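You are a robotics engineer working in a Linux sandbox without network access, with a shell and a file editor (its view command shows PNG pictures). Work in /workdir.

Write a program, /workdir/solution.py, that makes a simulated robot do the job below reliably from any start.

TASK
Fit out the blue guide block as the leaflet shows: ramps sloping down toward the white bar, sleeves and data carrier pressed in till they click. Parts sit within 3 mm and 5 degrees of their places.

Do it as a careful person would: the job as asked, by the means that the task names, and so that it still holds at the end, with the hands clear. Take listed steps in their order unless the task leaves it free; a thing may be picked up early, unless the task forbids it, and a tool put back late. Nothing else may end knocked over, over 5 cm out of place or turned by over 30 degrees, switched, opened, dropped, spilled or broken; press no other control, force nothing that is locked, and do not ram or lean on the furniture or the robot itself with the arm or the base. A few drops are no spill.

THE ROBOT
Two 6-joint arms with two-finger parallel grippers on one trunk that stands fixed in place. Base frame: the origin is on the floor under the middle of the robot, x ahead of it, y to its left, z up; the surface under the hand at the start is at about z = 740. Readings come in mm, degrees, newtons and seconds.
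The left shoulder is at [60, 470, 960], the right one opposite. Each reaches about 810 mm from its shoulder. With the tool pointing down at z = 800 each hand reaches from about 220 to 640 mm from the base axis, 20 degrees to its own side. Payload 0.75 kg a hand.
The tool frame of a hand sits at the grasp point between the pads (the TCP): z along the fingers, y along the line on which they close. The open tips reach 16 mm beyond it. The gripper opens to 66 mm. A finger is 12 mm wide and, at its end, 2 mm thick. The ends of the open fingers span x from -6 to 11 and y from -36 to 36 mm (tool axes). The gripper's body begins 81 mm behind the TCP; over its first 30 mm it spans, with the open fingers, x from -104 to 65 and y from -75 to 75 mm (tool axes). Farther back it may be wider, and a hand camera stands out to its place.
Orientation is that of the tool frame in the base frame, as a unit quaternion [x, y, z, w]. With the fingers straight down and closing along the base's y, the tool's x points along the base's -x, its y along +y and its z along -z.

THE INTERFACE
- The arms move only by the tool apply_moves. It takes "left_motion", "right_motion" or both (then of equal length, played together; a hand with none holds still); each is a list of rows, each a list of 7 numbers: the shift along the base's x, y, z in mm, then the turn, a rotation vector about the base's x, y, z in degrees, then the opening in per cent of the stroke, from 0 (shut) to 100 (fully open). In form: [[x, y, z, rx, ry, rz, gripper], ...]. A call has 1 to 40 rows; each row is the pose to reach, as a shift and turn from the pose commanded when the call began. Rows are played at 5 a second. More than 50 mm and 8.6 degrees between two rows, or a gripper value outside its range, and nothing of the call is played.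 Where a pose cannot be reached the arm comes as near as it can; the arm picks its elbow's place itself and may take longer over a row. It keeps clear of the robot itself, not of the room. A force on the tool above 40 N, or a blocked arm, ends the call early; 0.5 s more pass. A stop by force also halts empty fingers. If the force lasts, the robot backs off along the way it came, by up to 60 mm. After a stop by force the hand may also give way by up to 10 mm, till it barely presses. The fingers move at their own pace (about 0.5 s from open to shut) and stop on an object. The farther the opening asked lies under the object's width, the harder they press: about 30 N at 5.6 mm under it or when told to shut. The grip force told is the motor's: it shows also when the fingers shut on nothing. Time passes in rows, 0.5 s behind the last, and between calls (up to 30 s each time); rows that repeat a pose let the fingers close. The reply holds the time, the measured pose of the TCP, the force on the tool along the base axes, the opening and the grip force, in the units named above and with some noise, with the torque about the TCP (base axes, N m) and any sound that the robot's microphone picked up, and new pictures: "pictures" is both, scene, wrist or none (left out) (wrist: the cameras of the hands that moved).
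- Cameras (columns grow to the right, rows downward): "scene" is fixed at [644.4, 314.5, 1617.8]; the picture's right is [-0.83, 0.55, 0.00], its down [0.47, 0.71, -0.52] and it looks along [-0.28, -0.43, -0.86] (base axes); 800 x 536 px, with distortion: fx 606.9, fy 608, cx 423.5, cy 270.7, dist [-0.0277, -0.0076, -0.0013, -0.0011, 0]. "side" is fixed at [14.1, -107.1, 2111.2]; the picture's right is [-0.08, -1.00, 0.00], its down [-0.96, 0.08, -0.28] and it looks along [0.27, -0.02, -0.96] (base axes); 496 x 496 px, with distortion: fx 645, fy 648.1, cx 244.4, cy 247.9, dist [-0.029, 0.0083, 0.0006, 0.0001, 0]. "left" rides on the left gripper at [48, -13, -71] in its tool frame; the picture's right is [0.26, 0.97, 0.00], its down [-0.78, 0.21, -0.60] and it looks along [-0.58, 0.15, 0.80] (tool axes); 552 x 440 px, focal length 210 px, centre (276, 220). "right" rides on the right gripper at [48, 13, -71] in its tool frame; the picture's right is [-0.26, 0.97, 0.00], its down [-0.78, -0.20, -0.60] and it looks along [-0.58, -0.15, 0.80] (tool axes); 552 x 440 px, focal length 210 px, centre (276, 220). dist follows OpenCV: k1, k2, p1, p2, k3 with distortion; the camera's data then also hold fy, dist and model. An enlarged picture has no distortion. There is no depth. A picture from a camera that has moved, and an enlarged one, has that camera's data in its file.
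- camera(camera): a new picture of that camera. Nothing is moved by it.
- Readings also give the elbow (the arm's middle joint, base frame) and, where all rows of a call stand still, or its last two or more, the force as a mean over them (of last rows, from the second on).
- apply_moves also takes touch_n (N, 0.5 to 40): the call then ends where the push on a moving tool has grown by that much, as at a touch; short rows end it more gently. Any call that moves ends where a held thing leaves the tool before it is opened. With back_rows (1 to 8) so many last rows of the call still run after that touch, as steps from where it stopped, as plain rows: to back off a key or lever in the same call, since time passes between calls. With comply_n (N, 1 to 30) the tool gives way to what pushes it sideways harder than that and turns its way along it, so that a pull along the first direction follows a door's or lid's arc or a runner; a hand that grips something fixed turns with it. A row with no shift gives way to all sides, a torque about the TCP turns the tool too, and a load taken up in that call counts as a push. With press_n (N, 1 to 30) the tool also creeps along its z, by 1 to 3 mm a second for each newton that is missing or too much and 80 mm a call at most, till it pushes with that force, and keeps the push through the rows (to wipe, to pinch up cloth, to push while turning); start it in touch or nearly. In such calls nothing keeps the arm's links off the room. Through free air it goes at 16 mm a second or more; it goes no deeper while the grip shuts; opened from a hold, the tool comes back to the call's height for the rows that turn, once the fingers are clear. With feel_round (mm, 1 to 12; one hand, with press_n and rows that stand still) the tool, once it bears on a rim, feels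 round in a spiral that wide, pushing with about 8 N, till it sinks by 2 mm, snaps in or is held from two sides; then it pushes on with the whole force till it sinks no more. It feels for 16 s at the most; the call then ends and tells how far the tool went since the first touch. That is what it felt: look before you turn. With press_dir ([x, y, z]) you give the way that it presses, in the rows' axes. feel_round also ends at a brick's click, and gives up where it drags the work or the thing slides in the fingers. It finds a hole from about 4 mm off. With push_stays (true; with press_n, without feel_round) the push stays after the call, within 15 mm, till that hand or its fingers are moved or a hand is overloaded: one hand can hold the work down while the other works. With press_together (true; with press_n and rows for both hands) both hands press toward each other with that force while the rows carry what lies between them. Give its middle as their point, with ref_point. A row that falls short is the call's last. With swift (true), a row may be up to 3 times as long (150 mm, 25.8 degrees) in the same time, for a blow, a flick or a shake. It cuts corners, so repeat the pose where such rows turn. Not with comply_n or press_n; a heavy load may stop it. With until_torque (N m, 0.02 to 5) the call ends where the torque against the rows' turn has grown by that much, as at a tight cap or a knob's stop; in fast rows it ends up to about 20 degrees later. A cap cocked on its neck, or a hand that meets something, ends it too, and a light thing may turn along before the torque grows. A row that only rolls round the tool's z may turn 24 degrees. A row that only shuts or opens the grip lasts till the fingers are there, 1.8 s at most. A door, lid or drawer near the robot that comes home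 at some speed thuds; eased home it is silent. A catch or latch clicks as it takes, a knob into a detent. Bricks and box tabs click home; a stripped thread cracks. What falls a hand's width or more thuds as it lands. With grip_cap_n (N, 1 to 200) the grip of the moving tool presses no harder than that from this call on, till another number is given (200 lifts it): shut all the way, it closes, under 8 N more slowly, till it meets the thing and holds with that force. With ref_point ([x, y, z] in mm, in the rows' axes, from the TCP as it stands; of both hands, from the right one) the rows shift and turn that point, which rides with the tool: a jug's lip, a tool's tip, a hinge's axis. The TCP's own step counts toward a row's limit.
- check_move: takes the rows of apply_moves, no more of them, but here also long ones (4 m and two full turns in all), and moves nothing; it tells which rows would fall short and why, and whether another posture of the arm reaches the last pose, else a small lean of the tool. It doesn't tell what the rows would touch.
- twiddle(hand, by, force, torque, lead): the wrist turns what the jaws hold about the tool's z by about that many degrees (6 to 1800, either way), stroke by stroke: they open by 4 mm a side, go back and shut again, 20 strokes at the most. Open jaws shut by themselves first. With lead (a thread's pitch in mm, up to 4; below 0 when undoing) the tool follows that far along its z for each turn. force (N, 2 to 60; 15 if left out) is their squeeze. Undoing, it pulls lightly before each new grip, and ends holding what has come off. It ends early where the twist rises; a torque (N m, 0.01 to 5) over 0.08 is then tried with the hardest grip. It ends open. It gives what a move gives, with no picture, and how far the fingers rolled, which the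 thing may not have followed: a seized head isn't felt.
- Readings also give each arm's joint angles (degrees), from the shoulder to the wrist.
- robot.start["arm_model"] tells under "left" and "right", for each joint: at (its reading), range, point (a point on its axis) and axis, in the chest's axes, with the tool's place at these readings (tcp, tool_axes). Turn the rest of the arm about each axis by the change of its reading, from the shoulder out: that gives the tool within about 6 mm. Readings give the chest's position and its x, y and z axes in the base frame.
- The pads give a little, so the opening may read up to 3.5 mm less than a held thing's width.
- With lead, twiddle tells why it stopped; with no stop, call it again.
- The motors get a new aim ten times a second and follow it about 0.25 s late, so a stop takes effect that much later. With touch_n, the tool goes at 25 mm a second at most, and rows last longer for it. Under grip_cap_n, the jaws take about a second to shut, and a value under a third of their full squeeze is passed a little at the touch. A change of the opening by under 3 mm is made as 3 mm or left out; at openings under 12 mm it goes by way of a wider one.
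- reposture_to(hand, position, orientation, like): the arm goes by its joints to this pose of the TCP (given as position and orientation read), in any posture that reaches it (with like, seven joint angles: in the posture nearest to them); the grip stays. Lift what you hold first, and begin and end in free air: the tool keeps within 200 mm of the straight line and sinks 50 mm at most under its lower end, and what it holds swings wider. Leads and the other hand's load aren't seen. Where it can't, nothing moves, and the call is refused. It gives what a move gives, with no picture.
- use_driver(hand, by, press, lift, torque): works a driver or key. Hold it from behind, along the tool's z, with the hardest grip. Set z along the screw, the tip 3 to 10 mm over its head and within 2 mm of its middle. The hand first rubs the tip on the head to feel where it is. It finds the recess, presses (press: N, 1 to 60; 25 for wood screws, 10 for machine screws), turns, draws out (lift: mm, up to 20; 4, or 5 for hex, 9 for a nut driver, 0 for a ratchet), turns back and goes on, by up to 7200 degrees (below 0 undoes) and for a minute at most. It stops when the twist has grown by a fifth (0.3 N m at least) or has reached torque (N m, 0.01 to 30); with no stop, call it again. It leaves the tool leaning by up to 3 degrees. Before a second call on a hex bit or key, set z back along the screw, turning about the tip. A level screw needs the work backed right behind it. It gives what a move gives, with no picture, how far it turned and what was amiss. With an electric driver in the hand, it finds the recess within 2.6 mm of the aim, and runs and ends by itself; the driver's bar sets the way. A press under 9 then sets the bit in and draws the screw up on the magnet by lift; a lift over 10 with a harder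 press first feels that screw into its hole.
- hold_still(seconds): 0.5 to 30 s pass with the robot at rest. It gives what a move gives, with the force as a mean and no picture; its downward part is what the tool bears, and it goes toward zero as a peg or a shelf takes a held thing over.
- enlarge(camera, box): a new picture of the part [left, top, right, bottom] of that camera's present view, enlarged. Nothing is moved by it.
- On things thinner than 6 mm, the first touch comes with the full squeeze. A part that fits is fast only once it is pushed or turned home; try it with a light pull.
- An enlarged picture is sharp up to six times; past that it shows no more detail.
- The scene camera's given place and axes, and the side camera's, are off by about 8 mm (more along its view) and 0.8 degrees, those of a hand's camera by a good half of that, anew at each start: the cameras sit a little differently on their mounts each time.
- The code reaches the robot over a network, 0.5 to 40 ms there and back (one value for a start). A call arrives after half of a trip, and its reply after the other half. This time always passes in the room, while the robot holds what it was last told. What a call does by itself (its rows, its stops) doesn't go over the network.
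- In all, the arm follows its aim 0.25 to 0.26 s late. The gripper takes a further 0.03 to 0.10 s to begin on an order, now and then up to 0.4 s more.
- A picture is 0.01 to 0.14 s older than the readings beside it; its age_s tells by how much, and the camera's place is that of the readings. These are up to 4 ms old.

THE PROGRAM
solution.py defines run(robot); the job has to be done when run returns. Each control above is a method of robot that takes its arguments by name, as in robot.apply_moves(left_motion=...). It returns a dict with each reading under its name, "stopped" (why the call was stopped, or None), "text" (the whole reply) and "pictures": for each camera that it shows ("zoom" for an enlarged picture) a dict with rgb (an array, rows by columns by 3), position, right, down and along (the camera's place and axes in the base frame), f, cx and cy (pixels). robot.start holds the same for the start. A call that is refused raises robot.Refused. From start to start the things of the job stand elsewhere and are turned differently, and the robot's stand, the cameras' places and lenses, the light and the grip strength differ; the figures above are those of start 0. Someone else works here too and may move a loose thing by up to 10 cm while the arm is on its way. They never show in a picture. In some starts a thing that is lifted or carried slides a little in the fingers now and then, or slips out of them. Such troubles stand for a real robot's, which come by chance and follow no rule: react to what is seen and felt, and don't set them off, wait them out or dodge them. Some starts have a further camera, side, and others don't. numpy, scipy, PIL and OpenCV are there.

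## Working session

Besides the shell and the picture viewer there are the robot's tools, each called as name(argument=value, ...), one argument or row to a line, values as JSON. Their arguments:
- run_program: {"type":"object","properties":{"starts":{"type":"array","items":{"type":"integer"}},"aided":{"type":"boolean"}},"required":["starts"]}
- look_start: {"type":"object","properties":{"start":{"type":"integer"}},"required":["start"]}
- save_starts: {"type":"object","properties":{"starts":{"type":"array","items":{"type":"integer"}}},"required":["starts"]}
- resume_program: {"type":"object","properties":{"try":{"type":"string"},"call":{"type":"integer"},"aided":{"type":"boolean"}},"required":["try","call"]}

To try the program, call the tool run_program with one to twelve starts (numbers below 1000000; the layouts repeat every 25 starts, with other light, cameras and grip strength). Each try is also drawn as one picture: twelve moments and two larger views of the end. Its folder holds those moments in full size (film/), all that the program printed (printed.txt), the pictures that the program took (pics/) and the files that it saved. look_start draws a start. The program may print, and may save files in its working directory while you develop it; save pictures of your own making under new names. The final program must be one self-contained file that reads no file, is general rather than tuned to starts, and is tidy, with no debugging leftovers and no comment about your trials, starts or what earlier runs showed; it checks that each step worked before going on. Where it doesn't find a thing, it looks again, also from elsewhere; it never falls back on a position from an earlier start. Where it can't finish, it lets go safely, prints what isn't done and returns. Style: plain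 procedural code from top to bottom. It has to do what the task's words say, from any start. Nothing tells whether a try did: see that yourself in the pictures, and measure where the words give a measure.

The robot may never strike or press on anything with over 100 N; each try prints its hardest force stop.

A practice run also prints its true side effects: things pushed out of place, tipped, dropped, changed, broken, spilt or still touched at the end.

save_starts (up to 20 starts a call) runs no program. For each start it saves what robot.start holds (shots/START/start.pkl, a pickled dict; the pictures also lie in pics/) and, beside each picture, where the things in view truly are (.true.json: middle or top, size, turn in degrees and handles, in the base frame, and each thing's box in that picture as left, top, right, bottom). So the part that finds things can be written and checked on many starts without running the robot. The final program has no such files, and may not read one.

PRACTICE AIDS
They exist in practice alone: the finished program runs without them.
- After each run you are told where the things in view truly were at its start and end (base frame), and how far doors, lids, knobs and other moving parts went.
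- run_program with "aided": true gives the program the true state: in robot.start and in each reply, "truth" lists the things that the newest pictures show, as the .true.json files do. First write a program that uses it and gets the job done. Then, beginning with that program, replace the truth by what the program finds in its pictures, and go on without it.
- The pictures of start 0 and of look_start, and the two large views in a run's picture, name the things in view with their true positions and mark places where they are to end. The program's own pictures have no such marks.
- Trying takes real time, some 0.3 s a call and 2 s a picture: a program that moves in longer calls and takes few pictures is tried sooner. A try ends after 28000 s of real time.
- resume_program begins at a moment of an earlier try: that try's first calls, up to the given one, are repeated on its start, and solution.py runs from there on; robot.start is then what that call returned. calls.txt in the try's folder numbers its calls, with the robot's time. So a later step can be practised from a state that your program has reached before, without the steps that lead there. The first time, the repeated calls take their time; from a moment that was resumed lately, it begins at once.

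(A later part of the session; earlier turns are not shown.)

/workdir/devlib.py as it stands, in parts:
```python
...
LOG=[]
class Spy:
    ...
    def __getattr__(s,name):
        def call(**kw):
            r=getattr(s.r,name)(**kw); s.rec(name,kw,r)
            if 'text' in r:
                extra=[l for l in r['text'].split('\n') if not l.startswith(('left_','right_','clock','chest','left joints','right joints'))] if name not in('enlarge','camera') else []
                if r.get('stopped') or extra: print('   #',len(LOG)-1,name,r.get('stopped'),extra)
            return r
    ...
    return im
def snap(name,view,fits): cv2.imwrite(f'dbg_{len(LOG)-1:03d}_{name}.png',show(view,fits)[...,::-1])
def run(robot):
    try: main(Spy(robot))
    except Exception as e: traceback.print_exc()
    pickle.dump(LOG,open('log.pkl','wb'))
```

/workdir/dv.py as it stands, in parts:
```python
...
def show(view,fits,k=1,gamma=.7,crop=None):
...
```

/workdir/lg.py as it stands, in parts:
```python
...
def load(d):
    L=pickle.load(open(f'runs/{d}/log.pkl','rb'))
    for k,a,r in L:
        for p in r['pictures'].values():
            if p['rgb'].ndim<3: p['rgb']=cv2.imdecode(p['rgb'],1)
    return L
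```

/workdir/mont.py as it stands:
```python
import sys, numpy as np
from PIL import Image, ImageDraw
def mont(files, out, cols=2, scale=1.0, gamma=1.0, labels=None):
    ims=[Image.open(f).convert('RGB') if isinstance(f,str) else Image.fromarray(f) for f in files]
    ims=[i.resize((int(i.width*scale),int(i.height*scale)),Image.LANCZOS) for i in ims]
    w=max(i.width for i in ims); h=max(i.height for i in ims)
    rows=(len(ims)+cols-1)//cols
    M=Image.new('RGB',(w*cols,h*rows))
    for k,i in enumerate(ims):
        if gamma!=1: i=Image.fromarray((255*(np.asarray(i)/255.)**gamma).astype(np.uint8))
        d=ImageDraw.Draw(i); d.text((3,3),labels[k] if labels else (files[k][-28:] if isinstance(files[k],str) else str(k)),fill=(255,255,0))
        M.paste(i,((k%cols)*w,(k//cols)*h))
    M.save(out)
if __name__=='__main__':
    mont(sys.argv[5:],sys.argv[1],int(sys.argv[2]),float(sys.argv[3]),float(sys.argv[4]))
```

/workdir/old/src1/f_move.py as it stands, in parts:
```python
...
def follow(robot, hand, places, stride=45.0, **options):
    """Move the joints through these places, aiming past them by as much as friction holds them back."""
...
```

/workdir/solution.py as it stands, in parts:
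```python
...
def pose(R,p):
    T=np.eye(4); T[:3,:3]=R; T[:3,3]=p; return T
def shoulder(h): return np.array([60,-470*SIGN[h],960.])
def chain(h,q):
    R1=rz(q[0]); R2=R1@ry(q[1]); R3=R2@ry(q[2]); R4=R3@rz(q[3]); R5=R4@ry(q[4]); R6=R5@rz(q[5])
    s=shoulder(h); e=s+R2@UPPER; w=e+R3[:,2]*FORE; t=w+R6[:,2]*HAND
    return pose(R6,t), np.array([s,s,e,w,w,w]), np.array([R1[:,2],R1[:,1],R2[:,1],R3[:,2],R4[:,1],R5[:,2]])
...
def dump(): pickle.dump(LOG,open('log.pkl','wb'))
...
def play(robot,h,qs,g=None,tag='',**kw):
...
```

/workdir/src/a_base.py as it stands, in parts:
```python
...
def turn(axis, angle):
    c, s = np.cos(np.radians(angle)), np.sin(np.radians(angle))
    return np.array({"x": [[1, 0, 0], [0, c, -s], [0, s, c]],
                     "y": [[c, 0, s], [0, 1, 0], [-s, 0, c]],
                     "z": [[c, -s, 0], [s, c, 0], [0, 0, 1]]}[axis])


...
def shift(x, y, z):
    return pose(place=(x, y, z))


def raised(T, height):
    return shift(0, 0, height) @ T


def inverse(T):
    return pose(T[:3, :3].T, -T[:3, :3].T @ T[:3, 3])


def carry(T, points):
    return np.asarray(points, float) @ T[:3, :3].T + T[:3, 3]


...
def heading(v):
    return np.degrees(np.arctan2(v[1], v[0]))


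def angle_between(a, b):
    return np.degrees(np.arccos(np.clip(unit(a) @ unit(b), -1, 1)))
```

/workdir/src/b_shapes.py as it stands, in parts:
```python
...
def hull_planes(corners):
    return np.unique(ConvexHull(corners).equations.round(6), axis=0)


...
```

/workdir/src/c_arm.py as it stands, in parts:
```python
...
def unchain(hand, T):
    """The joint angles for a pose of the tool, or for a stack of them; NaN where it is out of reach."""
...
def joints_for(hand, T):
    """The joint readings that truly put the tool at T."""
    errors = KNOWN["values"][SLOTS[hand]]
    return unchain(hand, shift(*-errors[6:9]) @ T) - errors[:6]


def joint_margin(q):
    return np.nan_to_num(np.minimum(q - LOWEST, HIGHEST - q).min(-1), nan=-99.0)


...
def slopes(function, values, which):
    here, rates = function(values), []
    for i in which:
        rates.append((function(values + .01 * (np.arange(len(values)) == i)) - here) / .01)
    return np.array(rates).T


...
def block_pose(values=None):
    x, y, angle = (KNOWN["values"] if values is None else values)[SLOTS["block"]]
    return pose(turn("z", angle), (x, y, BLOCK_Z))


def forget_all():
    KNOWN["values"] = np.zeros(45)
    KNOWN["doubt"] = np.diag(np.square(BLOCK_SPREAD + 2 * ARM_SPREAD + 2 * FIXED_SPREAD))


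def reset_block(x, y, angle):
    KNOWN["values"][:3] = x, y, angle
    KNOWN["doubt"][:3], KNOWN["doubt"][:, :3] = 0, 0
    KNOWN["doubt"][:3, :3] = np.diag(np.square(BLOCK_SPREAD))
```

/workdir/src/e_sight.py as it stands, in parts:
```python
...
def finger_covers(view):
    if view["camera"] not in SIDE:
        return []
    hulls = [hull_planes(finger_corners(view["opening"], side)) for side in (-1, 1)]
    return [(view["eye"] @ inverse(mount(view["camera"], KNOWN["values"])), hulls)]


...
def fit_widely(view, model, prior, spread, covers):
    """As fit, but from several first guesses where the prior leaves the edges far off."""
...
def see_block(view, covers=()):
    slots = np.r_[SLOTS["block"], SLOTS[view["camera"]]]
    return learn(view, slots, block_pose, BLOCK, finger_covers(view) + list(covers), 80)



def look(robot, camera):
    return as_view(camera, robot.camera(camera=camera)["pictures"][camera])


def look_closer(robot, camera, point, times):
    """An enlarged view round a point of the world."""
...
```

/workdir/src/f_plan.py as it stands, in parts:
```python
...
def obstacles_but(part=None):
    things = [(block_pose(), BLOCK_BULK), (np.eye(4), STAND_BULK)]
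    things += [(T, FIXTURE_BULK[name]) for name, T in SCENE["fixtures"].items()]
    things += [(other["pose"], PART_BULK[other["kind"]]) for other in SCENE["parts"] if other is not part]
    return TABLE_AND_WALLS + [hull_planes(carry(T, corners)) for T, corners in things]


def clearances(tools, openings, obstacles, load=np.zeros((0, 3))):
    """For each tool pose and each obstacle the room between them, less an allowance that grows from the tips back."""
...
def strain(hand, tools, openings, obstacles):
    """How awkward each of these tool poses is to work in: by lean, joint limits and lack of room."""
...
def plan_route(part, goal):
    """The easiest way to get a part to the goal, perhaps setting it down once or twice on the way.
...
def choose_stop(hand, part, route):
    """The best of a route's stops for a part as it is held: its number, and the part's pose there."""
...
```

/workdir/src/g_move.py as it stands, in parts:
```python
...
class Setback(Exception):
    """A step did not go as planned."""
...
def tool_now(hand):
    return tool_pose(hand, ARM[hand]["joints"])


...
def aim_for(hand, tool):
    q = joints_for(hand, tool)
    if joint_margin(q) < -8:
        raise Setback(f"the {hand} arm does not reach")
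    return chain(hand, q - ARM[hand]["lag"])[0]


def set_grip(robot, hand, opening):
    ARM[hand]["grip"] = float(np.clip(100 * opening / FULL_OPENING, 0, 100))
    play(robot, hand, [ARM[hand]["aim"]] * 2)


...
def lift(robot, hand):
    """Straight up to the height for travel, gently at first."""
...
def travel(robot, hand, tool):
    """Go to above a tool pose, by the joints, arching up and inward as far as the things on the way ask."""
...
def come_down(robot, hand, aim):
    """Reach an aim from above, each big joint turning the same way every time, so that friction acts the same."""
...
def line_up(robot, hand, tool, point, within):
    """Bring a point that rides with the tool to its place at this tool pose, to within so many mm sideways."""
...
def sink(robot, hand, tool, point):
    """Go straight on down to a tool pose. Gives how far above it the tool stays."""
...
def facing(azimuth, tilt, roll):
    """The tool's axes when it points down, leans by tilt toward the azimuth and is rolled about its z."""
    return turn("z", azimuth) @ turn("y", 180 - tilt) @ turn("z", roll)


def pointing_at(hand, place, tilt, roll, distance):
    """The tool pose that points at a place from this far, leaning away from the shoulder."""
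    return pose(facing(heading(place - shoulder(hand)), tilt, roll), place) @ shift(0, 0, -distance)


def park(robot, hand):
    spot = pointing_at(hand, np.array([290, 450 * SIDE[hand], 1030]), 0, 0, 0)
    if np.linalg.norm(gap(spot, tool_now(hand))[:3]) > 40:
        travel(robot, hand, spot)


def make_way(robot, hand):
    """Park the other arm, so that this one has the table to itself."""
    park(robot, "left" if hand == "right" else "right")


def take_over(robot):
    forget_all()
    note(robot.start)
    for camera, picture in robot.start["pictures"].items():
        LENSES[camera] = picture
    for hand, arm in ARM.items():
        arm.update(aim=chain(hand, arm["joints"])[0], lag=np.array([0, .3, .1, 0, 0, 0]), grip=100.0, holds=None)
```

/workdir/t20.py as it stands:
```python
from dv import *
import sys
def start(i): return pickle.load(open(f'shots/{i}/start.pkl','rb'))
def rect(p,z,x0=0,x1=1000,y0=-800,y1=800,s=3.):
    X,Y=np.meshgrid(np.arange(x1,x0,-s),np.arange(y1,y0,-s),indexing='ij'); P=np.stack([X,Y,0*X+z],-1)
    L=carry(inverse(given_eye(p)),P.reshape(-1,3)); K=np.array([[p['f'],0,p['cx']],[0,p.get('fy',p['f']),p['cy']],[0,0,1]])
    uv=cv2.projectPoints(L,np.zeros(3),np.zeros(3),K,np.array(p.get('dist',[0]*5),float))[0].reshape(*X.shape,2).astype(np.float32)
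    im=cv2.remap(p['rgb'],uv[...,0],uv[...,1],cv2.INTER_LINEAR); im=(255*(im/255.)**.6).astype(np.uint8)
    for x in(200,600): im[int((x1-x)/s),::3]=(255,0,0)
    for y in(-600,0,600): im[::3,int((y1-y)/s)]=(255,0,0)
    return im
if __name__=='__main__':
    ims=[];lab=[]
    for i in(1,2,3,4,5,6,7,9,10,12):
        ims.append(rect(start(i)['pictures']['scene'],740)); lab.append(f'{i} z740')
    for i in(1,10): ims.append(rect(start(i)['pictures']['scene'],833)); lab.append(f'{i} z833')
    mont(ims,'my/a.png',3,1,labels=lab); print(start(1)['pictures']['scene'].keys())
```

```bash
cd /workdir && cat > src/j_job.py <<'E'

# ---------------------------------------------------------------- handling the parts

# The leaflet's steps: what goes where in the block.
STEPS = ([("carrier", (0, 0))] + [("ramp" if x < 0 else "flat", (x, y)) for x, y in POCKETS]
         + [("sleeve", hole) for hole in CORNER_HOLES])
JOINT_STIFFNESS = np.array([5.0, 1.75, 7.0, 1.5, 1.5, 1.5])  # N m per degree


def height_of(kind):
    return SHAPES[kind]["corners"][:, 2].max()


def middle_of(kind, T):
    return carry(T, height_of(kind) / 2 * UP)


def seat_pose(kind, place):
    return block_pose() @ shift(*place, -SEAT_DEPTH[kind])


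def covers_in(view, but=None):
    """What may hide a part in a view: the fingers, the block and the other parts."""
    return (finger_covers(view) + [(block_pose(), [hull_planes(BLOCK_BULK)])]
            + [(part["pose"], SHAPES[part["kind"]]["hulls"]) for part in SCENE["parts"] if part is not but])


def measure(view, part, guess, spreads):
    """A part's pose in a view: by the first of the spreads, unless a wider one fits clearly better."""
    best, covers = None, covers_in(view, part)
    for spread in spreads:
        found = fit_widely(view, SHAPES[part["kind"]], guess, spread, covers)
        if best is None or found["share"] > best["share"] + .1:
            best = found
        if best["share"] > .8:
            break
    print("     measure", part["kind"], gap(guess, best["pose"]), round(best["share"], 2), best["count"]) #DEV
    snap(part["kind"], view, [best]) #DEV
    return best["pose"] if best["share"] > .45 else None


def check_block(robot, hand, view):
    """Measure the block in a view of a hand, and let what is fitted in it follow."""
    KNOWN["doubt"][:3, :3] += np.diag([1, 1, .1])
    covers = [(part["pose"], SHAPES[part["kind"]]["hulls"]) for part in SCENE["parts"]]
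    before = block_pose() #DEV
    found = see_block(view, covers)
    print("     block", found and (gap(before, block_pose())[[0, 1, 5]], gap(block_pose(), found["pose"]), round(found["share"], 2), found["count"])) #DEV
    if found is None:
        raise Setback("the block is not where it was")
    for part in SCENE["parts"]:
        if part["seat"]:
            part["pose"] = seat_pose(part["kind"], part["seat"])
    return found["pose"]


def take(robot, part, route):
    """Look at a part from close by, grip it and lift it."""
    hand, kind, width = route["hand"], part["kind"], route["width"]
    grip = inverse(part["pose"]) @ route["tool"]
    sunk = carry(part["pose"], SHAPES[kind]["corners"])[:, 2].max() - carry(route["tool"], TIP)[2] + 3
    lookout = route["tool"] @ shift(0, 0, (sunk + 22) / route["tool"][2, 2])
    make_way(robot, hand)
    travel(robot, hand, lookout)
    set_grip(robot, hand, width + SPARE_OPENING)
    come_down(robot, hand, aim_for(hand, lookout))
    look(robot, hand) #DEV
    view = look_closer(robot, hand, middle_of(kind, part["pose"]), 2)
    seen = measure(view, part, part["pose"], ([3, 3, 1.5, .5, .5, 3 * (kind not in ROUND) + .1],))
    if seen is None:
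        raise Setback(f"the {kind} is not where it was")
    part["pose"] = seen
    tool = seen @ grip
    line_up(robot, hand, raised(tool, sunk + 4), TIP, 1.0)
    if sink(robot, hand, tool, TIP) > 3:
        SCENE["shunned"].append((hand, tool))
        raise Setback(f"the fingers do not get down to the {kind}")
    set_grip(robot, hand, 0)
    print("     width", ARM[hand]["opening"]) #DEV
    if not width - 4.5 < ARM[hand]["opening"] < width + 1.5:
        SCENE["shunned"].append((hand, tool))
        raise Setback(f"the fingers have missed the {kind}")
    part["held"] = inverse(tool_now(hand)) @ seen
    part["held"][1, 3] = inverse(grip)[1, 3]
    ARM[hand]["holds"] = part
    lift(robot, hand)


def measure_in_hand(robot, hand, part):
    kind, guess = part["kind"], tool_now(hand) @ part["held"]
    view = look_closer(robot, hand, middle_of(kind, guess), 2)
    spin = .1 if kind in ROUND else 1
    seen = measure(view, part, guess, ([1, 1, 1, 1, 2, spin], [3, 3, 3, 6, 6, spin]))
    if seen is None:
        raise Setback(f"the {kind} is not seen in the hand")
    part.update(pose=seen, held=inverse(tool_now(hand)) @ seen)


def put(robot, part, route):
    """Carry a held part to the best stop of its route and let it go there. Tells whether that was its seat."""
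    hand, kind = route["hand"], part["kind"]
    stop, target = choose_stop(hand, part, route)
    if stop is None:
        raise Setback(f"there is no place to put the {kind} as it is held")
    local = inverse(block_pose()) @ target
    depth = BLOCK_Z - carry(target, SHAPES[kind]["corners"])[:, 2].min()
    print("   put", stop, local[:3, 3]) #DEV
    tool = target @ inverse(part["held"])
    travel(robot, hand, raised(tool, depth + 20))
    come_down(robot, hand, aim_for(hand, raised(tool, depth + 20)))
    measure_in_hand(robot, hand, part)
    target = check_block(robot, hand, look(robot, hand)) @ local
    tool, foot = target @ inverse(part["held"]), part["held"][:3, 3]
    line_up(robot, hand, raised(tool, depth + 5), foot, .45 if stop == 0 else 2)
    if sink(robot, hand, tool, foot) > max(3, depth - 5):
        raise Setback(f"the {kind} does not go in")
    ARM[hand]["holds"] = None
    set_grip(robot, hand, route["width"] + SPARE_OPENING)
    part.update(pose=target, held=None)
    lift(robot, hand)
    return stop == 0


def check_seat(robot, hand, part, place):
    """How a part lies off its seat (a six-vector), seen by a hand that is above it."""
    kind = part["kind"]
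    block = check_block(robot, hand, look(robot, hand))
    seat = block @ shift(*place, -SEAT_DEPTH[kind])
    view = look_closer(robot, hand, carry(seat, height_of(kind) * UP), 3)
    spin = .1 if kind in ROUND else 1
    seen = measure(view, part, seat, ([.5, .5, 1.5, 1, 1, spin], [1, 1, 6, 4, 4, spin]))
    if seen is None:
        raise Setback(f"the {kind} is not seen in its place")
    part["pose"] = seen
    return gap(seat, seen)


def push(robot, hand, point, forces):
    """Push straight down with a point of the tool, harder and harder till it clicks, and ease off again.

    Each soft joint is aimed as far ahead as it will bend under its share of the force.
    """
    start, heard = ARM[hand]["aim"], len(SOUNDS)
    q, place = unchain(hand, start), carry(tool_now(hand), point)
    levers = slopes(lambda joints: carry(chain(hand, joints)[0], point), ARM[hand]["joints"], range(6))[2]
    bending = -np.degrees(levers) / 1000 / JOINT_STIFFNESS
    for before, force in zip([0] + forces, forces):
        play(robot, hand, [chain(hand, q + bending * f)[0] for f in np.linspace(before, force, 5)[1:]])
        drift = carry(tool_now(hand), point) - place
        print("     push", force, drift, ARM[hand]["force"], ARM[hand]["joints"] - unchain(hand, ARM[hand]["aim"]), SOUNDS[heard:]) #DEV
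        if "snap" in " ".join(SOUNDS[heard:]) or np.linalg.norm(drift[:2]) > 6:
            break
    play(robot, hand, [chain(hand, q + bending * f)[0] for f in np.linspace(force, -3, 7)[1:]])
    return "snap" in " ".join(SOUNDS[heard:])


def press(robot, part, forces):
    """Set the fingertips on a part's top and push it down. Gives the hand, and whether it clicked."""
    top = carry(part["pose"], height_of(part["kind"]) * UP)
    choices = []
    for hand in SIDE:
        outward = heading(top - shoulder(hand))
        for tilt, roll in [(0, r) for r in range(-150, 180, 30)] + [(t, r) for t in range(10, 55, 5) for r in (0, 180)]:
            R = facing(outward, tilt, roll)
            point = TIP + [-5.1 * np.sign(R[2, 0].round(3)), 0, 0]
            tool = pose(R, top - R @ point)
            cost = strain(hand, raised(tool, 1)[None], 14, obstacles_but(part))[0]
            detour = abs(joints_for(hand, tool) - ARM[hand]["joints"]).sum() / 300
            choices.append((np.nan_to_num(cost + detour, nan=np.inf), hand, tool, point))
    cost, hand, tool, point = min(choices, key=lambda choice: choice[0])
    print("   press", hand, round(cost, 2), round(angle_between(tool[:3, 2], -UP)), joints_for(hand, tool)) #DEV
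    if cost > 1e6:
        raise Setback(f"no hand gets at the top of the {part['kind']}")
    make_way(robot, hand)
    travel(robot, hand, raised(tool, 15))
    set_grip(robot, hand, 14)
    come_down(robot, hand, aim_for(hand, raised(tool, 15)))
    line_up(robot, hand, raised(tool, 5), point, .8)
    sink(robot, hand, tool, point)
    clicked = push(robot, hand, point, forces)
    set_grip(robot, hand, 50)
    lift(robot, hand)
    return hand, clicked
E
python3 - <<'E'
s=open('/workdir/devlib.py').read()
s=s.replace("def snap(name,view,fits): cv2.imwrite(f'dbg_{len(LOG)-1:03d}_{name}.png',show(view,fits)[...,::-1])","def snap(name,view,fits): cv2.imwrite(f'dbg_{len(LOG)-1:03d}_{name}.jpg',show(view,fits)[...,::-1])")
s=s.replace("if not l.startswith(('left_','right_','clock','chest','left joints','right joints'))]","if not l.startswith(('left_','right_','clock','chest','left joints','right joints'))]")
s=s.replace("pickle.dump(LOG,open('log.pkl','wb'))","pickle.dump(LOG,open('log.pkl','wb')); print('calls',len(LOG),'pics',sum(bool(l[2]['pictures']) for l in LOG),'cpu',round(time.process_time()),'clock',[l[2]['clock'] for l in LOG if 'clock' in l[2]][-1])")
open('/workdir/devlib.py','w').write(s)
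E
cat > exp2.py <<'E'
NAMES={'data carrier':'carrier','ramp shoe':'ramp','flat shoe':'flat','bolt sleeve':'sleeve'}
def calib(robot,h):
    X=block_pose()[:3,3]+[-20,60*SIDE[h],0]
    for back,tilt,roll in((190,25,0),(150,15,70),(110,35,-60),(110,15,-140),(130,40,20),(100,15,0)):
        T=pointing_at(h,X,tilt,roll*SIDE[h],back)
        if joint_margin(joints_for(h,T))<0: print('skip'); continue
        travel(robot,h,T); v=look(robot,h); f=see_block(v); print('cal',h,f and (f['count'],f['share'].round(2)))
def truths(robot):
    out=[]
    for c in('scene','side'):
        if c in LENSES: robot.camera(camera=c); out+=[t for t in robot.truth if not any(t['name']==o['name'] and t['centre']==o['centre'] for o in out)]
    return out
def report(robot,kind,X):
    TH=truths(robot); b=[t for t in TH if t['name']=='guide block'][0]; B=pose(turn('z',b['yaw']),[*b['centre'][:2],825])
    ts=[t for t in TH if NAMES.get(t['name'])==kind]
    if ts: t=min(ts,key=lambda t:np.linalg.norm(np.array(t['centre'][:2])-X[:2])); print('   TRUE',carry(inverse(B),t['centre']),t['foot_top_z'],t['tilt'],t['yaw']-b['yaw'],'block',b['centre'],b['yaw'])
def main(robot):
    take_over(robot); TH=robot.start['truth']; b=[t for t in TH if t['name']=='guide block'][0]; reset_block(*b['centre'][:2],b['yaw'])
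    for h in SIDE: park(robot,h)
    TH=TH+[t for t in truths(robot) if not any(t['name']==o['name'] and t['centre']==o['centre'] for o in TH)]
    for t in TH:
        if t['name']=='leaflet': SCENE['fixtures']['leaflet']=pose(turn('z',t['yaw']+90),[*t['centre'][:2],740])
    print(SCENE['fixtures'].keys())
    for h in SIDE: make_way(robot,h); calib(robot,h)
    off=shift(*(block_pose()[:2,3]-b['centre'][:2]),0)
    SCENE['parts']=[dict(kind=NAMES[t['name']],pose=off@pose(turn('z',t['yaw']),[*t['centre'][:2],t['foot_top_z'][0]]),held=None,seat=None) for t in TH if t['name'] in NAMES]
    for kind,place in STEPS:
        print('STEP',kind,place,len(LOG))
        try:
            part=min([p for p in SCENE['parts'] if p['kind']==kind and not p['seat']],key=lambda p:np.linalg.norm(p['pose'][:3,3]-seat_pose(kind,place)[:3,3]))
            for leg in range(3):
                t0=time.process_time(); route=plan_route(part,raised(seat_pose(kind,place),SEAT_DEPTH[kind]-RELEASE_DEPTH[kind])); h=route['hand']
                print('   take',h,round(route['cost'],2),part['pose'][:3,3],'tilt',round(angle_between(route['tool'][:3,2],-UP)),'cam',route['tool'][2,0].round(2),route['width'],joints_for(h,route['tool']),round(time.process_time()-t0,1))
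                take(robot,part,route)
                if put(robot,part,route): break
            print('   seat',check_seat(robot,h,part,place)); report(robot,kind,part['pose'][:3,3])
            if kind in ROUND:
                h,c=press(robot,part,[10,15,20,25,30]); print('   clicked',c,'seat',check_seat(robot,h,part,place)); report(robot,kind,part['pose'][:3,3])
            part['seat']=place
        except Setback as e:
            print('SETBACK',e); part['seat']=place
            for h in SIDE: ARM[h]['holds']=None; set_grip(robot,h,min(66,ARM[h]['opening']+12)); lift(robot,h)
    for h in SIDE: park(robot,h)
E
cat src/[a-y]_*.py devlib.py exp2.py > solution.py; cat > t22.py <<'E'
from dv import *
import t20
NAMES={'data carrier':'carrier','ramp shoe':'ramp','flat shoe':'flat','bolt sleeve':'sleeve'}
def truth(i):
    names={}
    for f in glob.glob(f'/workdir/shots/{i}/pics/*.true.json'):
        for t in json.load(open(f))['things']: names[(t['name'],tuple(t['centre']))]=t
    return list(names.values())
if __name__=='__main__':
  print(len(HAND_POINTS))
  for i in(4,6,11,12,5):
    forget_all(); TH=truth(i); b=[t for t in TH if t['name']=='guide block'][0]; reset_block(*b['centre'][:2],b['yaw']); SCENE['fixtures']={}
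    for t in TH:
        if t['name']=='leaflet': SCENE['fixtures']['leaflet']=pose(turn('z',t['yaw']+90),[*t['centre'][:2],740])
    SCENE['parts']=[dict(kind=NAMES[t['name']],pose=pose(turn('z',t['yaw']),[*t['centre'][:2],t['foot_top_z'][0]]),held=None,seat=None) for t in TH if t['name'] in NAMES]
    print('start',i)
    for kind,place in STEPS:
        part=min([p for p in SCENE['parts'] if p['kind']==kind and not p['seat']],key=lambda p:np.linalg.norm(p['pose'][:3,3]-seat_pose(kind,place)[:3,3])); out=f'{kind:8}{part["pose"][:2,3]} '
        for leg in range(3):
            t0=time.time(); route=plan_route(part,raised(seat_pose(kind,place),SEAT_DEPTH[kind]-RELEASE_DEPTH[kind])); h=route['hand']
            if not np.isfinite(route['cost']): out+='NONE'; break
            part['held']=inverse(route['tool'])@part['pose']; stop,T=choose_stop(h,part,route); part['pose']=T
            out+=f"| {h} c{route['cost']:.1f} t{angle_between(route['tool'][:3,2],-UP):.0f} w{route['width']:.0f} ->{stop} {time.time()-t0:.1f}s "
            if stop==0: break
        part['seat']=place; part['pose']=seat_pose(kind,place); print(out)
E
OMP_NUM_THREADS=1 python3 t22.py
```

```text
256
start 4
carrier [ 544. -128.] | right c1.8 t8 w36 ->0 0.3s 
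ramp    [443. 153.] | left c0.2 t8 w17 ->0 0.5s 
ramp    [332. 281.] | left c1.3 t8 w17 ->0 0.5s 
flat    [556. 111.] | left c3.3 t15 w47 ->3 0.9s | right c0.1 t0 w47 ->0 0.9s 
flat    [549. 204.] | left c2.3 t8 w47 ->3 0.8s | right c0.1 t0 w47 ->0 0.9s 
sleeve  [ 535. -262.] | right c1.6 t8 w24 ->0 0.3s 
sleeve  [ 325. -363.] | right c2.3 t23 w24 ->0 0.3s 
sleeve  [ 329. -409.] | right c0.8 t8 w24 ->0 0.3s 
sleeve  [ 519. -466.] | right c0.5 t0 w24 ->0 0.3s 
start 6
carrier [ 630. -356.] | right c1.5 t8 w36 ->0 0.1s 
ramp    [574. 152.] | left c4.2 t30 w17 ->0 0.4s 
ramp    [332. 146.] | left c6.0 t15 w47 ->8 0.5s | right c3.4 t30 w17 ->0 0.5s 
flat    [658. 101.] NONE
flat    [309. 206.] | left c4.3 t30 w17 ->63 0.7s | right c0.1 t0 w17 ->0 0.8s 
sleeve  [ 336. -293.] | right c3.5 t30 w24 ->0 0.2s 
sleeve  [ 603. -441.] | right c6.4 t8 w24 ->7 0.2s | left c4.3 t30 w24 ->0 0.2s 
sleeve  [ 548. -465.] | right c0.5 t0 w24 ->0 0.2s 
sleeve  [ 468. -553.] | right c0.5 t0 w24 ->0 0.2s 
start 11
carrier [ 534. -382.] | right c0.6 t0 w36 ->0 0.3s 
ramp    [395. 118.] | left c0.7 t15 w17 ->0 0.5s 
ramp    [418. 185.] | left c2.3 t0 w17 ->8 0.5s | right c0.3 t8 w17 ->0 0.6s 
flat    [547.  35.] NONE
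flat    [307. 127.] | left c2.2 t0 w47 ->3 0.9s | right c0.2 t8 w47 ->0 0.7s 
sleeve  [230. -74.] | right c1.0 t8 w24 ->0 0.2s 
sleeve  [ 536. -327.] | right c3.0 t23 w24 ->0 0.3s 
sleeve  [ 285. -278.] | right c1.8 t0 w24 ->0 0.3s 
sleeve  [ 512. -560.] | right c0.5 t0 w24 ->0 0.3s 
start 12
carrier [ 606. -479.] | right c0.9 t0 w36 ->0 0.2s 
ramp    [410. 165.] | left c0.9 t15 w17 ->0 0.6s 
ramp    [459. 151.] | left c2.1 t0 w17 ->7 0.6s | right c0.1 t0 w17 ->0 0.4s 
flat    [535.  19.] NONE
flat    [561. 124.] | left c3.4 t15 w47 ->3 1.0s | right c0.1 t0 w17 ->0 0.8s 
sleeve  [ 524. -192.] | right c1.0 t0 w24 ->0 0.2s 
sleeve  [ 599. -305.] | right c2.1 t23 w24 ->0 0.2s 
sleeve  [ 353. -431.] | right c0.7 t0 w24 ->0 0.2s 
sleeve  [ 293. -441.] | right c0.8 t8 w24 ->0 0.2s 
start 5
carrier [ 536. -493.] | right c0.6 t0 w36 ->0 0.1s 
ramp    [435. 246.] | left c0.7 t15 w17 ->0 0.3s 
ramp    [335. 420.] | left c2.0 t15 w17 ->0 0.3s 
flat    [431. 167.] | left c2.3 t0 w17 ->4 0.5s | right c0.2 t8 w17 ->0 0.5s 
flat    [386. 254.] | left c2.2 t0 w17 ->4 0.6s | right c0.2 t8 w17 ->0 0.5s 
sleeve  [ 330. -354.] | right c0.8 t8 w24 ->0 0.2s 
sleeve  [ 394. -402.] | right c2.7 t8 w24 ->1 0.2s | left c0.6 t0 w24 ->0 0.2s 
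sleeve  [ 607. -381.] | right c0.8 t8 w24 ->0 0.2s 
sleeve  [ 696. -367.] | right c3.2 t23 w24 ->0 0.2s 
```

```bash
cd /workdir && cat > t23.py <<'E'
from t22 import *
def setup(i):
    forget_all(); TH=truth(i); b=[t for t in TH if t['name']=='guide block'][0]; reset_block(*b['centre'][:2],b['yaw']); SCENE['fixtures']={}
    for t in TH:
        if t['name']=='leaflet': SCENE['fixtures']['leaflet']=pose(turn('z',t['yaw']+90),[*t['centre'][:2],740])
    SCENE['parts']=[dict(kind=NAMES[t['name']],pose=pose(turn('z',t['yaw']),[*t['centre'][:2],t['foot_top_z'][0]]),held=None,seat=None) for t in TH if t['name'] in NAMES]
def top():
    im=np.full((500,600,3),255,np.uint8)
    for pl,T,c in [(BLOCK_BULK,block_pose(),(0,0,255))]+[(FIXTURE_BULK[k],T,(255,0,0)) for k,T in SCENE['fixtures'].items()]+[(PART_BULK[p['kind']],p['pose'],(0,0,0)) for p in SCENE['parts']]:
        P=carry(T,pl); uv=np.c_[300-P[:,1],800-P[:,0]].astype(np.int32); cv2.polylines(im,[cv2.convexHull(uv)],True,c,1)
    return im
if __name__=='__main__':
  ims=[]
  for i,xy in((6,(658,101)),(11,(547,35)),(12,(535,19))):
    setup(i); ims.append(top()); part=min(SCENE['parts'],key=lambda p:np.linalg.norm(p['pose'][:2,3]-xy)); ob=obstacles_but(part)
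    tools=((part['pose']@SPINS['flat'])[:1,None]@GRIPS['flat'][0])[0]; w=GRIPS['flat'][1]; print('start',i,(inverse(block_pose())@part['pose'])[:2,3],heading((inverse(block_pose())@part['pose'])[:,0]))
    for T,wi in zip(tools,w):
        lean=angle_between(T[:3,2],-UP)
        if lean>61 or abs(T[2,1])>.2: continue
        for h in SIDE:
            m=min(joint_margin(joints_for(h,T)),joint_margin(joints_for(h,raised(T,40))))
            if m>-5:
                r=clearances(T[None],wi+12,ob)[0]
                if r.min()>-16: print('  ',h,wi,'lean',round(lean),'dir',round(heading(T[:3,2])),'cam',T[2,0].round(2),'m',m.round(),'room',r.argmin(),r.min().round(1))
  mont(ims,'my/a.png',3,1)
E
OMP_NUM_THREADS=1 python3 t23.py
```

```text
start 6 [-229.52  117.86] -48.999999999999986
   left 47.0 lean 60 dir -61 cam -0.87 m 1.0 room 7 1.5
   left 47.0 lean 53 dir -61 cam -0.79 m 1.0 room 7 7.5
   left 47.0 lean 45 dir -61 cam -0.71 m -0.0 room 7 7.4
   left 47.0 lean 38 dir -61 cam -0.61 m -5.0 room 3 2.9
   left 47.0 lean 53 dir -61 cam 0.79 m 1.0 room 7 -6.6
   left 47.0 lean 45 dir -61 cam 0.71 m 0.0 room 7 -0.2
   left 47.0 lean 38 dir -61 cam 0.61 m -3.0 room 3 1.9
start 11 [-155.  137.] 131.0
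start 12 [-169.73  131.98] 116.00000000000001
```

View /workdir/my/a.png

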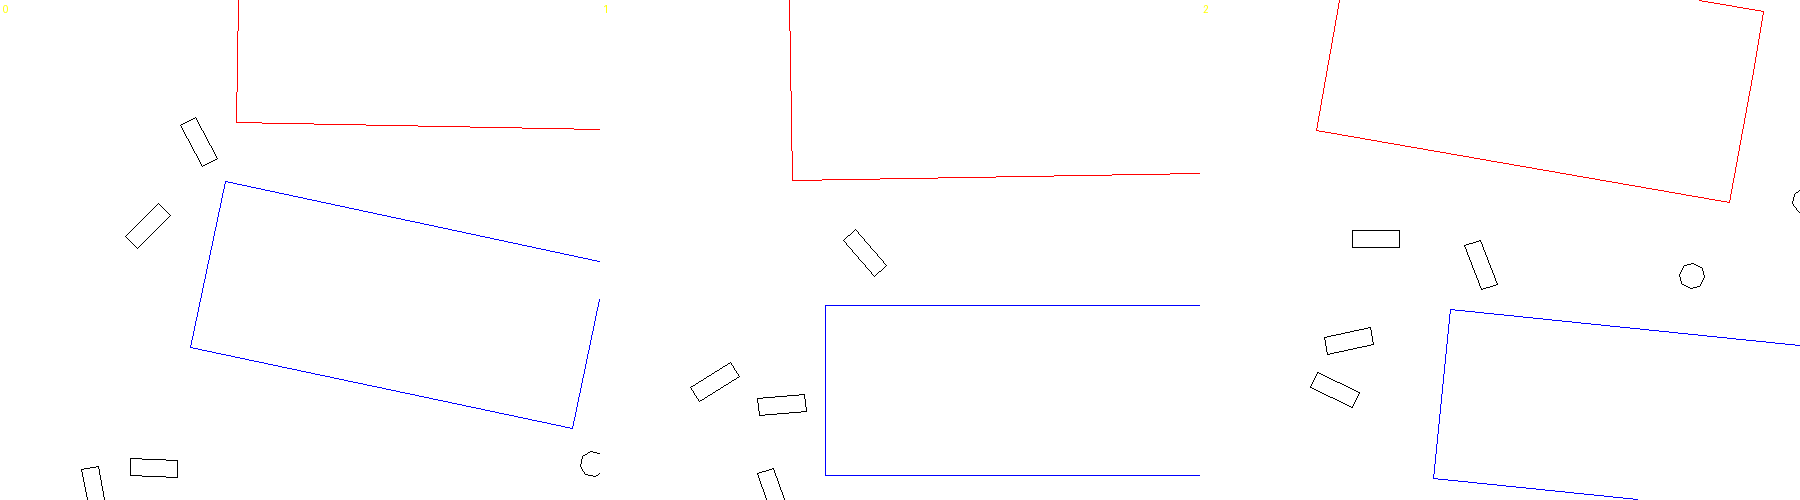

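```bash
cd /workdir && python3 - <<'E'
s=open('exp2.py').read()
s=s.replace("    off=shift(","""    travel(robot,'left',pose(facing(-50,0,0),[420,50,950]))
    for k,(rp,t) in enumerate((([360,-120,930],45),([360,-110,1010],35))):
        travel(robot,'right',pose(facing(62,t,0),rp))
        for roll in (range(-150,151,30) if k==0 else range(135,-136,-30)):
            travel(robot,'left',pose(facing(-50,0,roll),[420,50,950])); look(robot,'right'); LOG[-1][1]['tag']='hand'
        if k==0: set_grip(robot,'left',29)
    for h in SIDE: park(robot,h)
    off=shift(""")
open('exp2b.py','w').write(s)
E
cat src/[a-y]_*.py devlib.py exp2b.py > solution.py
```

```text
(no output)
```

run_program(
  starts=[4],
  aided=true,
)

```text
start 4: the program ran to its end; ended at 580 s after 390 calls; force stops 0; side effects: none; picture: runs/011_start4/film.png
truly, at the start (base frame, mm): guide block middle [376.0, -104.0, 782.0], turned -82.0 degrees; ramp shoe middle [332.0, 281.0, 759.0], turned -10.0 degrees; ramp shoe middle [443.0, 153.0, 759.0], turned -97.0 degrees; flat shoe middle [549.0, 204.0, 759.0], turned -95.0 degrees; flat shoe middle [556.0, 111.0, 759.0], turned -137.0 degrees; bolt sleeve middle [325.0, -363.0, 753.0], turned 88.0 degrees; bolt sleeve middle [519.0, -466.0, 753.0], turned 157.0 degrees; bolt sleeve middle [329.0, -409.0, 753.0], turned -166.0 degrees; bolt sleeve middle [535.0, -262.0, 753.0], turned -2.0 degrees; data carrier middle [544.0, -128.0, 751.0], turned 10.0 degrees; leaflet middle [692.0, -195.0, 873.0], turned -92.0 degrees
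truly, at the end (base frame, mm): guide block middle [377.0, -107.0, 782.0], turned -82.0 degrees; ramp shoe middle [397.0, -25.0, 824.0], turned -82.0 degrees; ramp shoe middle [334.0, -35.0, 824.0], turned -82.0 degrees; flat shoe middle [420.0, -182.0, 837.0], turned -82.0 degrees; flat shoe middle [356.0, -189.0, 824.0], turned -82.0 degrees; bolt sleeve middle [421.0, 61.0, 821.0], turned 24.0 degrees; bolt sleeve middle [465.0, -262.0, 832.0], turned -72.0 degrees; bolt sleeve middle [332.0, -275.0, 821.0], turned -68.0 degrees; bolt sleeve middle [287.0, 41.0, 821.0], turned -157.0 degrees; data carrier middle [377.0, -107.0, 824.0], turned -82.0 degrees; green hose plug middle [280.0, 605.0, 747.0], turned 90.0 degrees; red hose plug middle [325.0, 605.0, 747.0], turned 90.0 degrees; blue hose plug middle [235.0, 605.0, 747.0], turned 90.0 degrees; yellow hose plug middle [370.0, 605.0, 747.0], turned 90.0 degrees
0.21
   # 361 apply_moves None ['head pan, tilt: [-4.1, 65.9]']
     line_up 2 [ 0.1  -0.46  1.27] 0.32
   # 362 apply_moves None ['head pan, tilt: [-4.1, 65.9]']
     sink [ 0.1  -0.46 -3.73] [-0.4  -0.65 -1.01] [0.4 1.1 5.1]
   # 363 apply_moves None ['head pan, tilt: [-4.1, 65.9]']
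     push 10 [ 0.09 -0.2  -0.82] [-2.5 -1.8 24.5] [-0.53 -2.76 -0.2   1.13  0.33 -1.47] []
   # 364 apply_moves None ['head pan, tilt: [-4.1, 65.9]', 'heard: snap']
     push 15 [ 0.27 -0.43 -1.84] [-5.1 -4.1 31.4] [-0.53 -3.57 -0.34  1.    0.18 -1.45] ['snap']
   # 365 apply_moves None ['head pan, tilt: [-4.1, 65.9]']
   # 366 apply_moves None ['head pan, tilt: [-4.1, 65.9]']
   # 367 apply_moves None ['head pan, tilt: [-4.1, 65.9]']
     block (array([-0.19,  0.44,  0.12]), array([-0.14, -0.19, -0.43, -0.12,  0.04,  0.  ]), np.float64(0.86), 154)
     measure sleeve [ 0.08 -1.72  0.4   2.51  0.43  0.  ] 0.63 60
   clicked True seat [ 0.08 -1.72  0.4   2.51  0.43  0.  ]
   TRUE [160.1  -67.94  -4.  ] [807.0, 834.0] 0 14.0 block [377.0, -107.0, 782.0] -82.0
STEP sleeve (160, 68) 372
   take right 0.54 [ 514.53 -464.33  740.  ] tilt 0 cam -0.0 24.0 [  1.77  36.04  94.97  -3.52  48.09 144.36] 0.2
   # 372 apply_moves None ['head pan, tilt: [-4.1, 65.9]']
   # 373 apply_moves None ['head pan, tilt: [-4.1, 65.9]']
   # 374 apply_moves None ['head pan, tilt: [-4.1, 65.9]']
   # 375 apply_moves None ['head pan, tilt: [-4.1, 65.9]']
     measure sleeve [-2.54 -1.09  2.97 -0.26  0.08 -0.  ] 0.7 88
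     line_up 0 [  4.22  -0.48 -12.93] 2.17
   # 378 apply_moves None ['head pan, tilt: [-4.1, 65.9]']
     line_up 1 [0.74 0.53 1.79] 0.41
   # 379 apply_moves None ['head pan, tilt: [-4.1, 65.9]']
     sink [  0.74   0.53 -14.71] [-0.23  0.81 -0.41] [0.1 0.6 4.5]
   # 380 apply_moves None ['head pan, tilt: [-4.1, 65.9]']
     width 22.9
   # 381 apply_moves None ['head pan, tilt: [-4.1, 65.9]']
   put 0 [160.   68.  -12.5]
   # 382 apply_moves None ['head pan, tilt: [-4.1, 65.9]']
   # 383 apply_moves None ['head pan, tilt: [-4.1, 65.9]']
   # 384 apply_moves None ['head pan, tilt: [-4.1, 65.9]']
     measure sleeve [ -3.28  -4.3    0.47 -10.2    7.54  -0.01] 0.74 98
     block None
SETBACK the block is not where it was
   # 387 apply_moves None ['head pan, tilt: [-4.1, 65.9]']
   # 388 apply_moves None ['head pan, tilt: [-4.1, 65.9]']
   # 389 apply_moves None ['head pan, tilt: [-4.1, 65.9]']
   # 390 apply_moves None ['head pan, tilt: [-4.1, 65.9]']
calls 391 pics 118 cpu 31 clock 580.1
```

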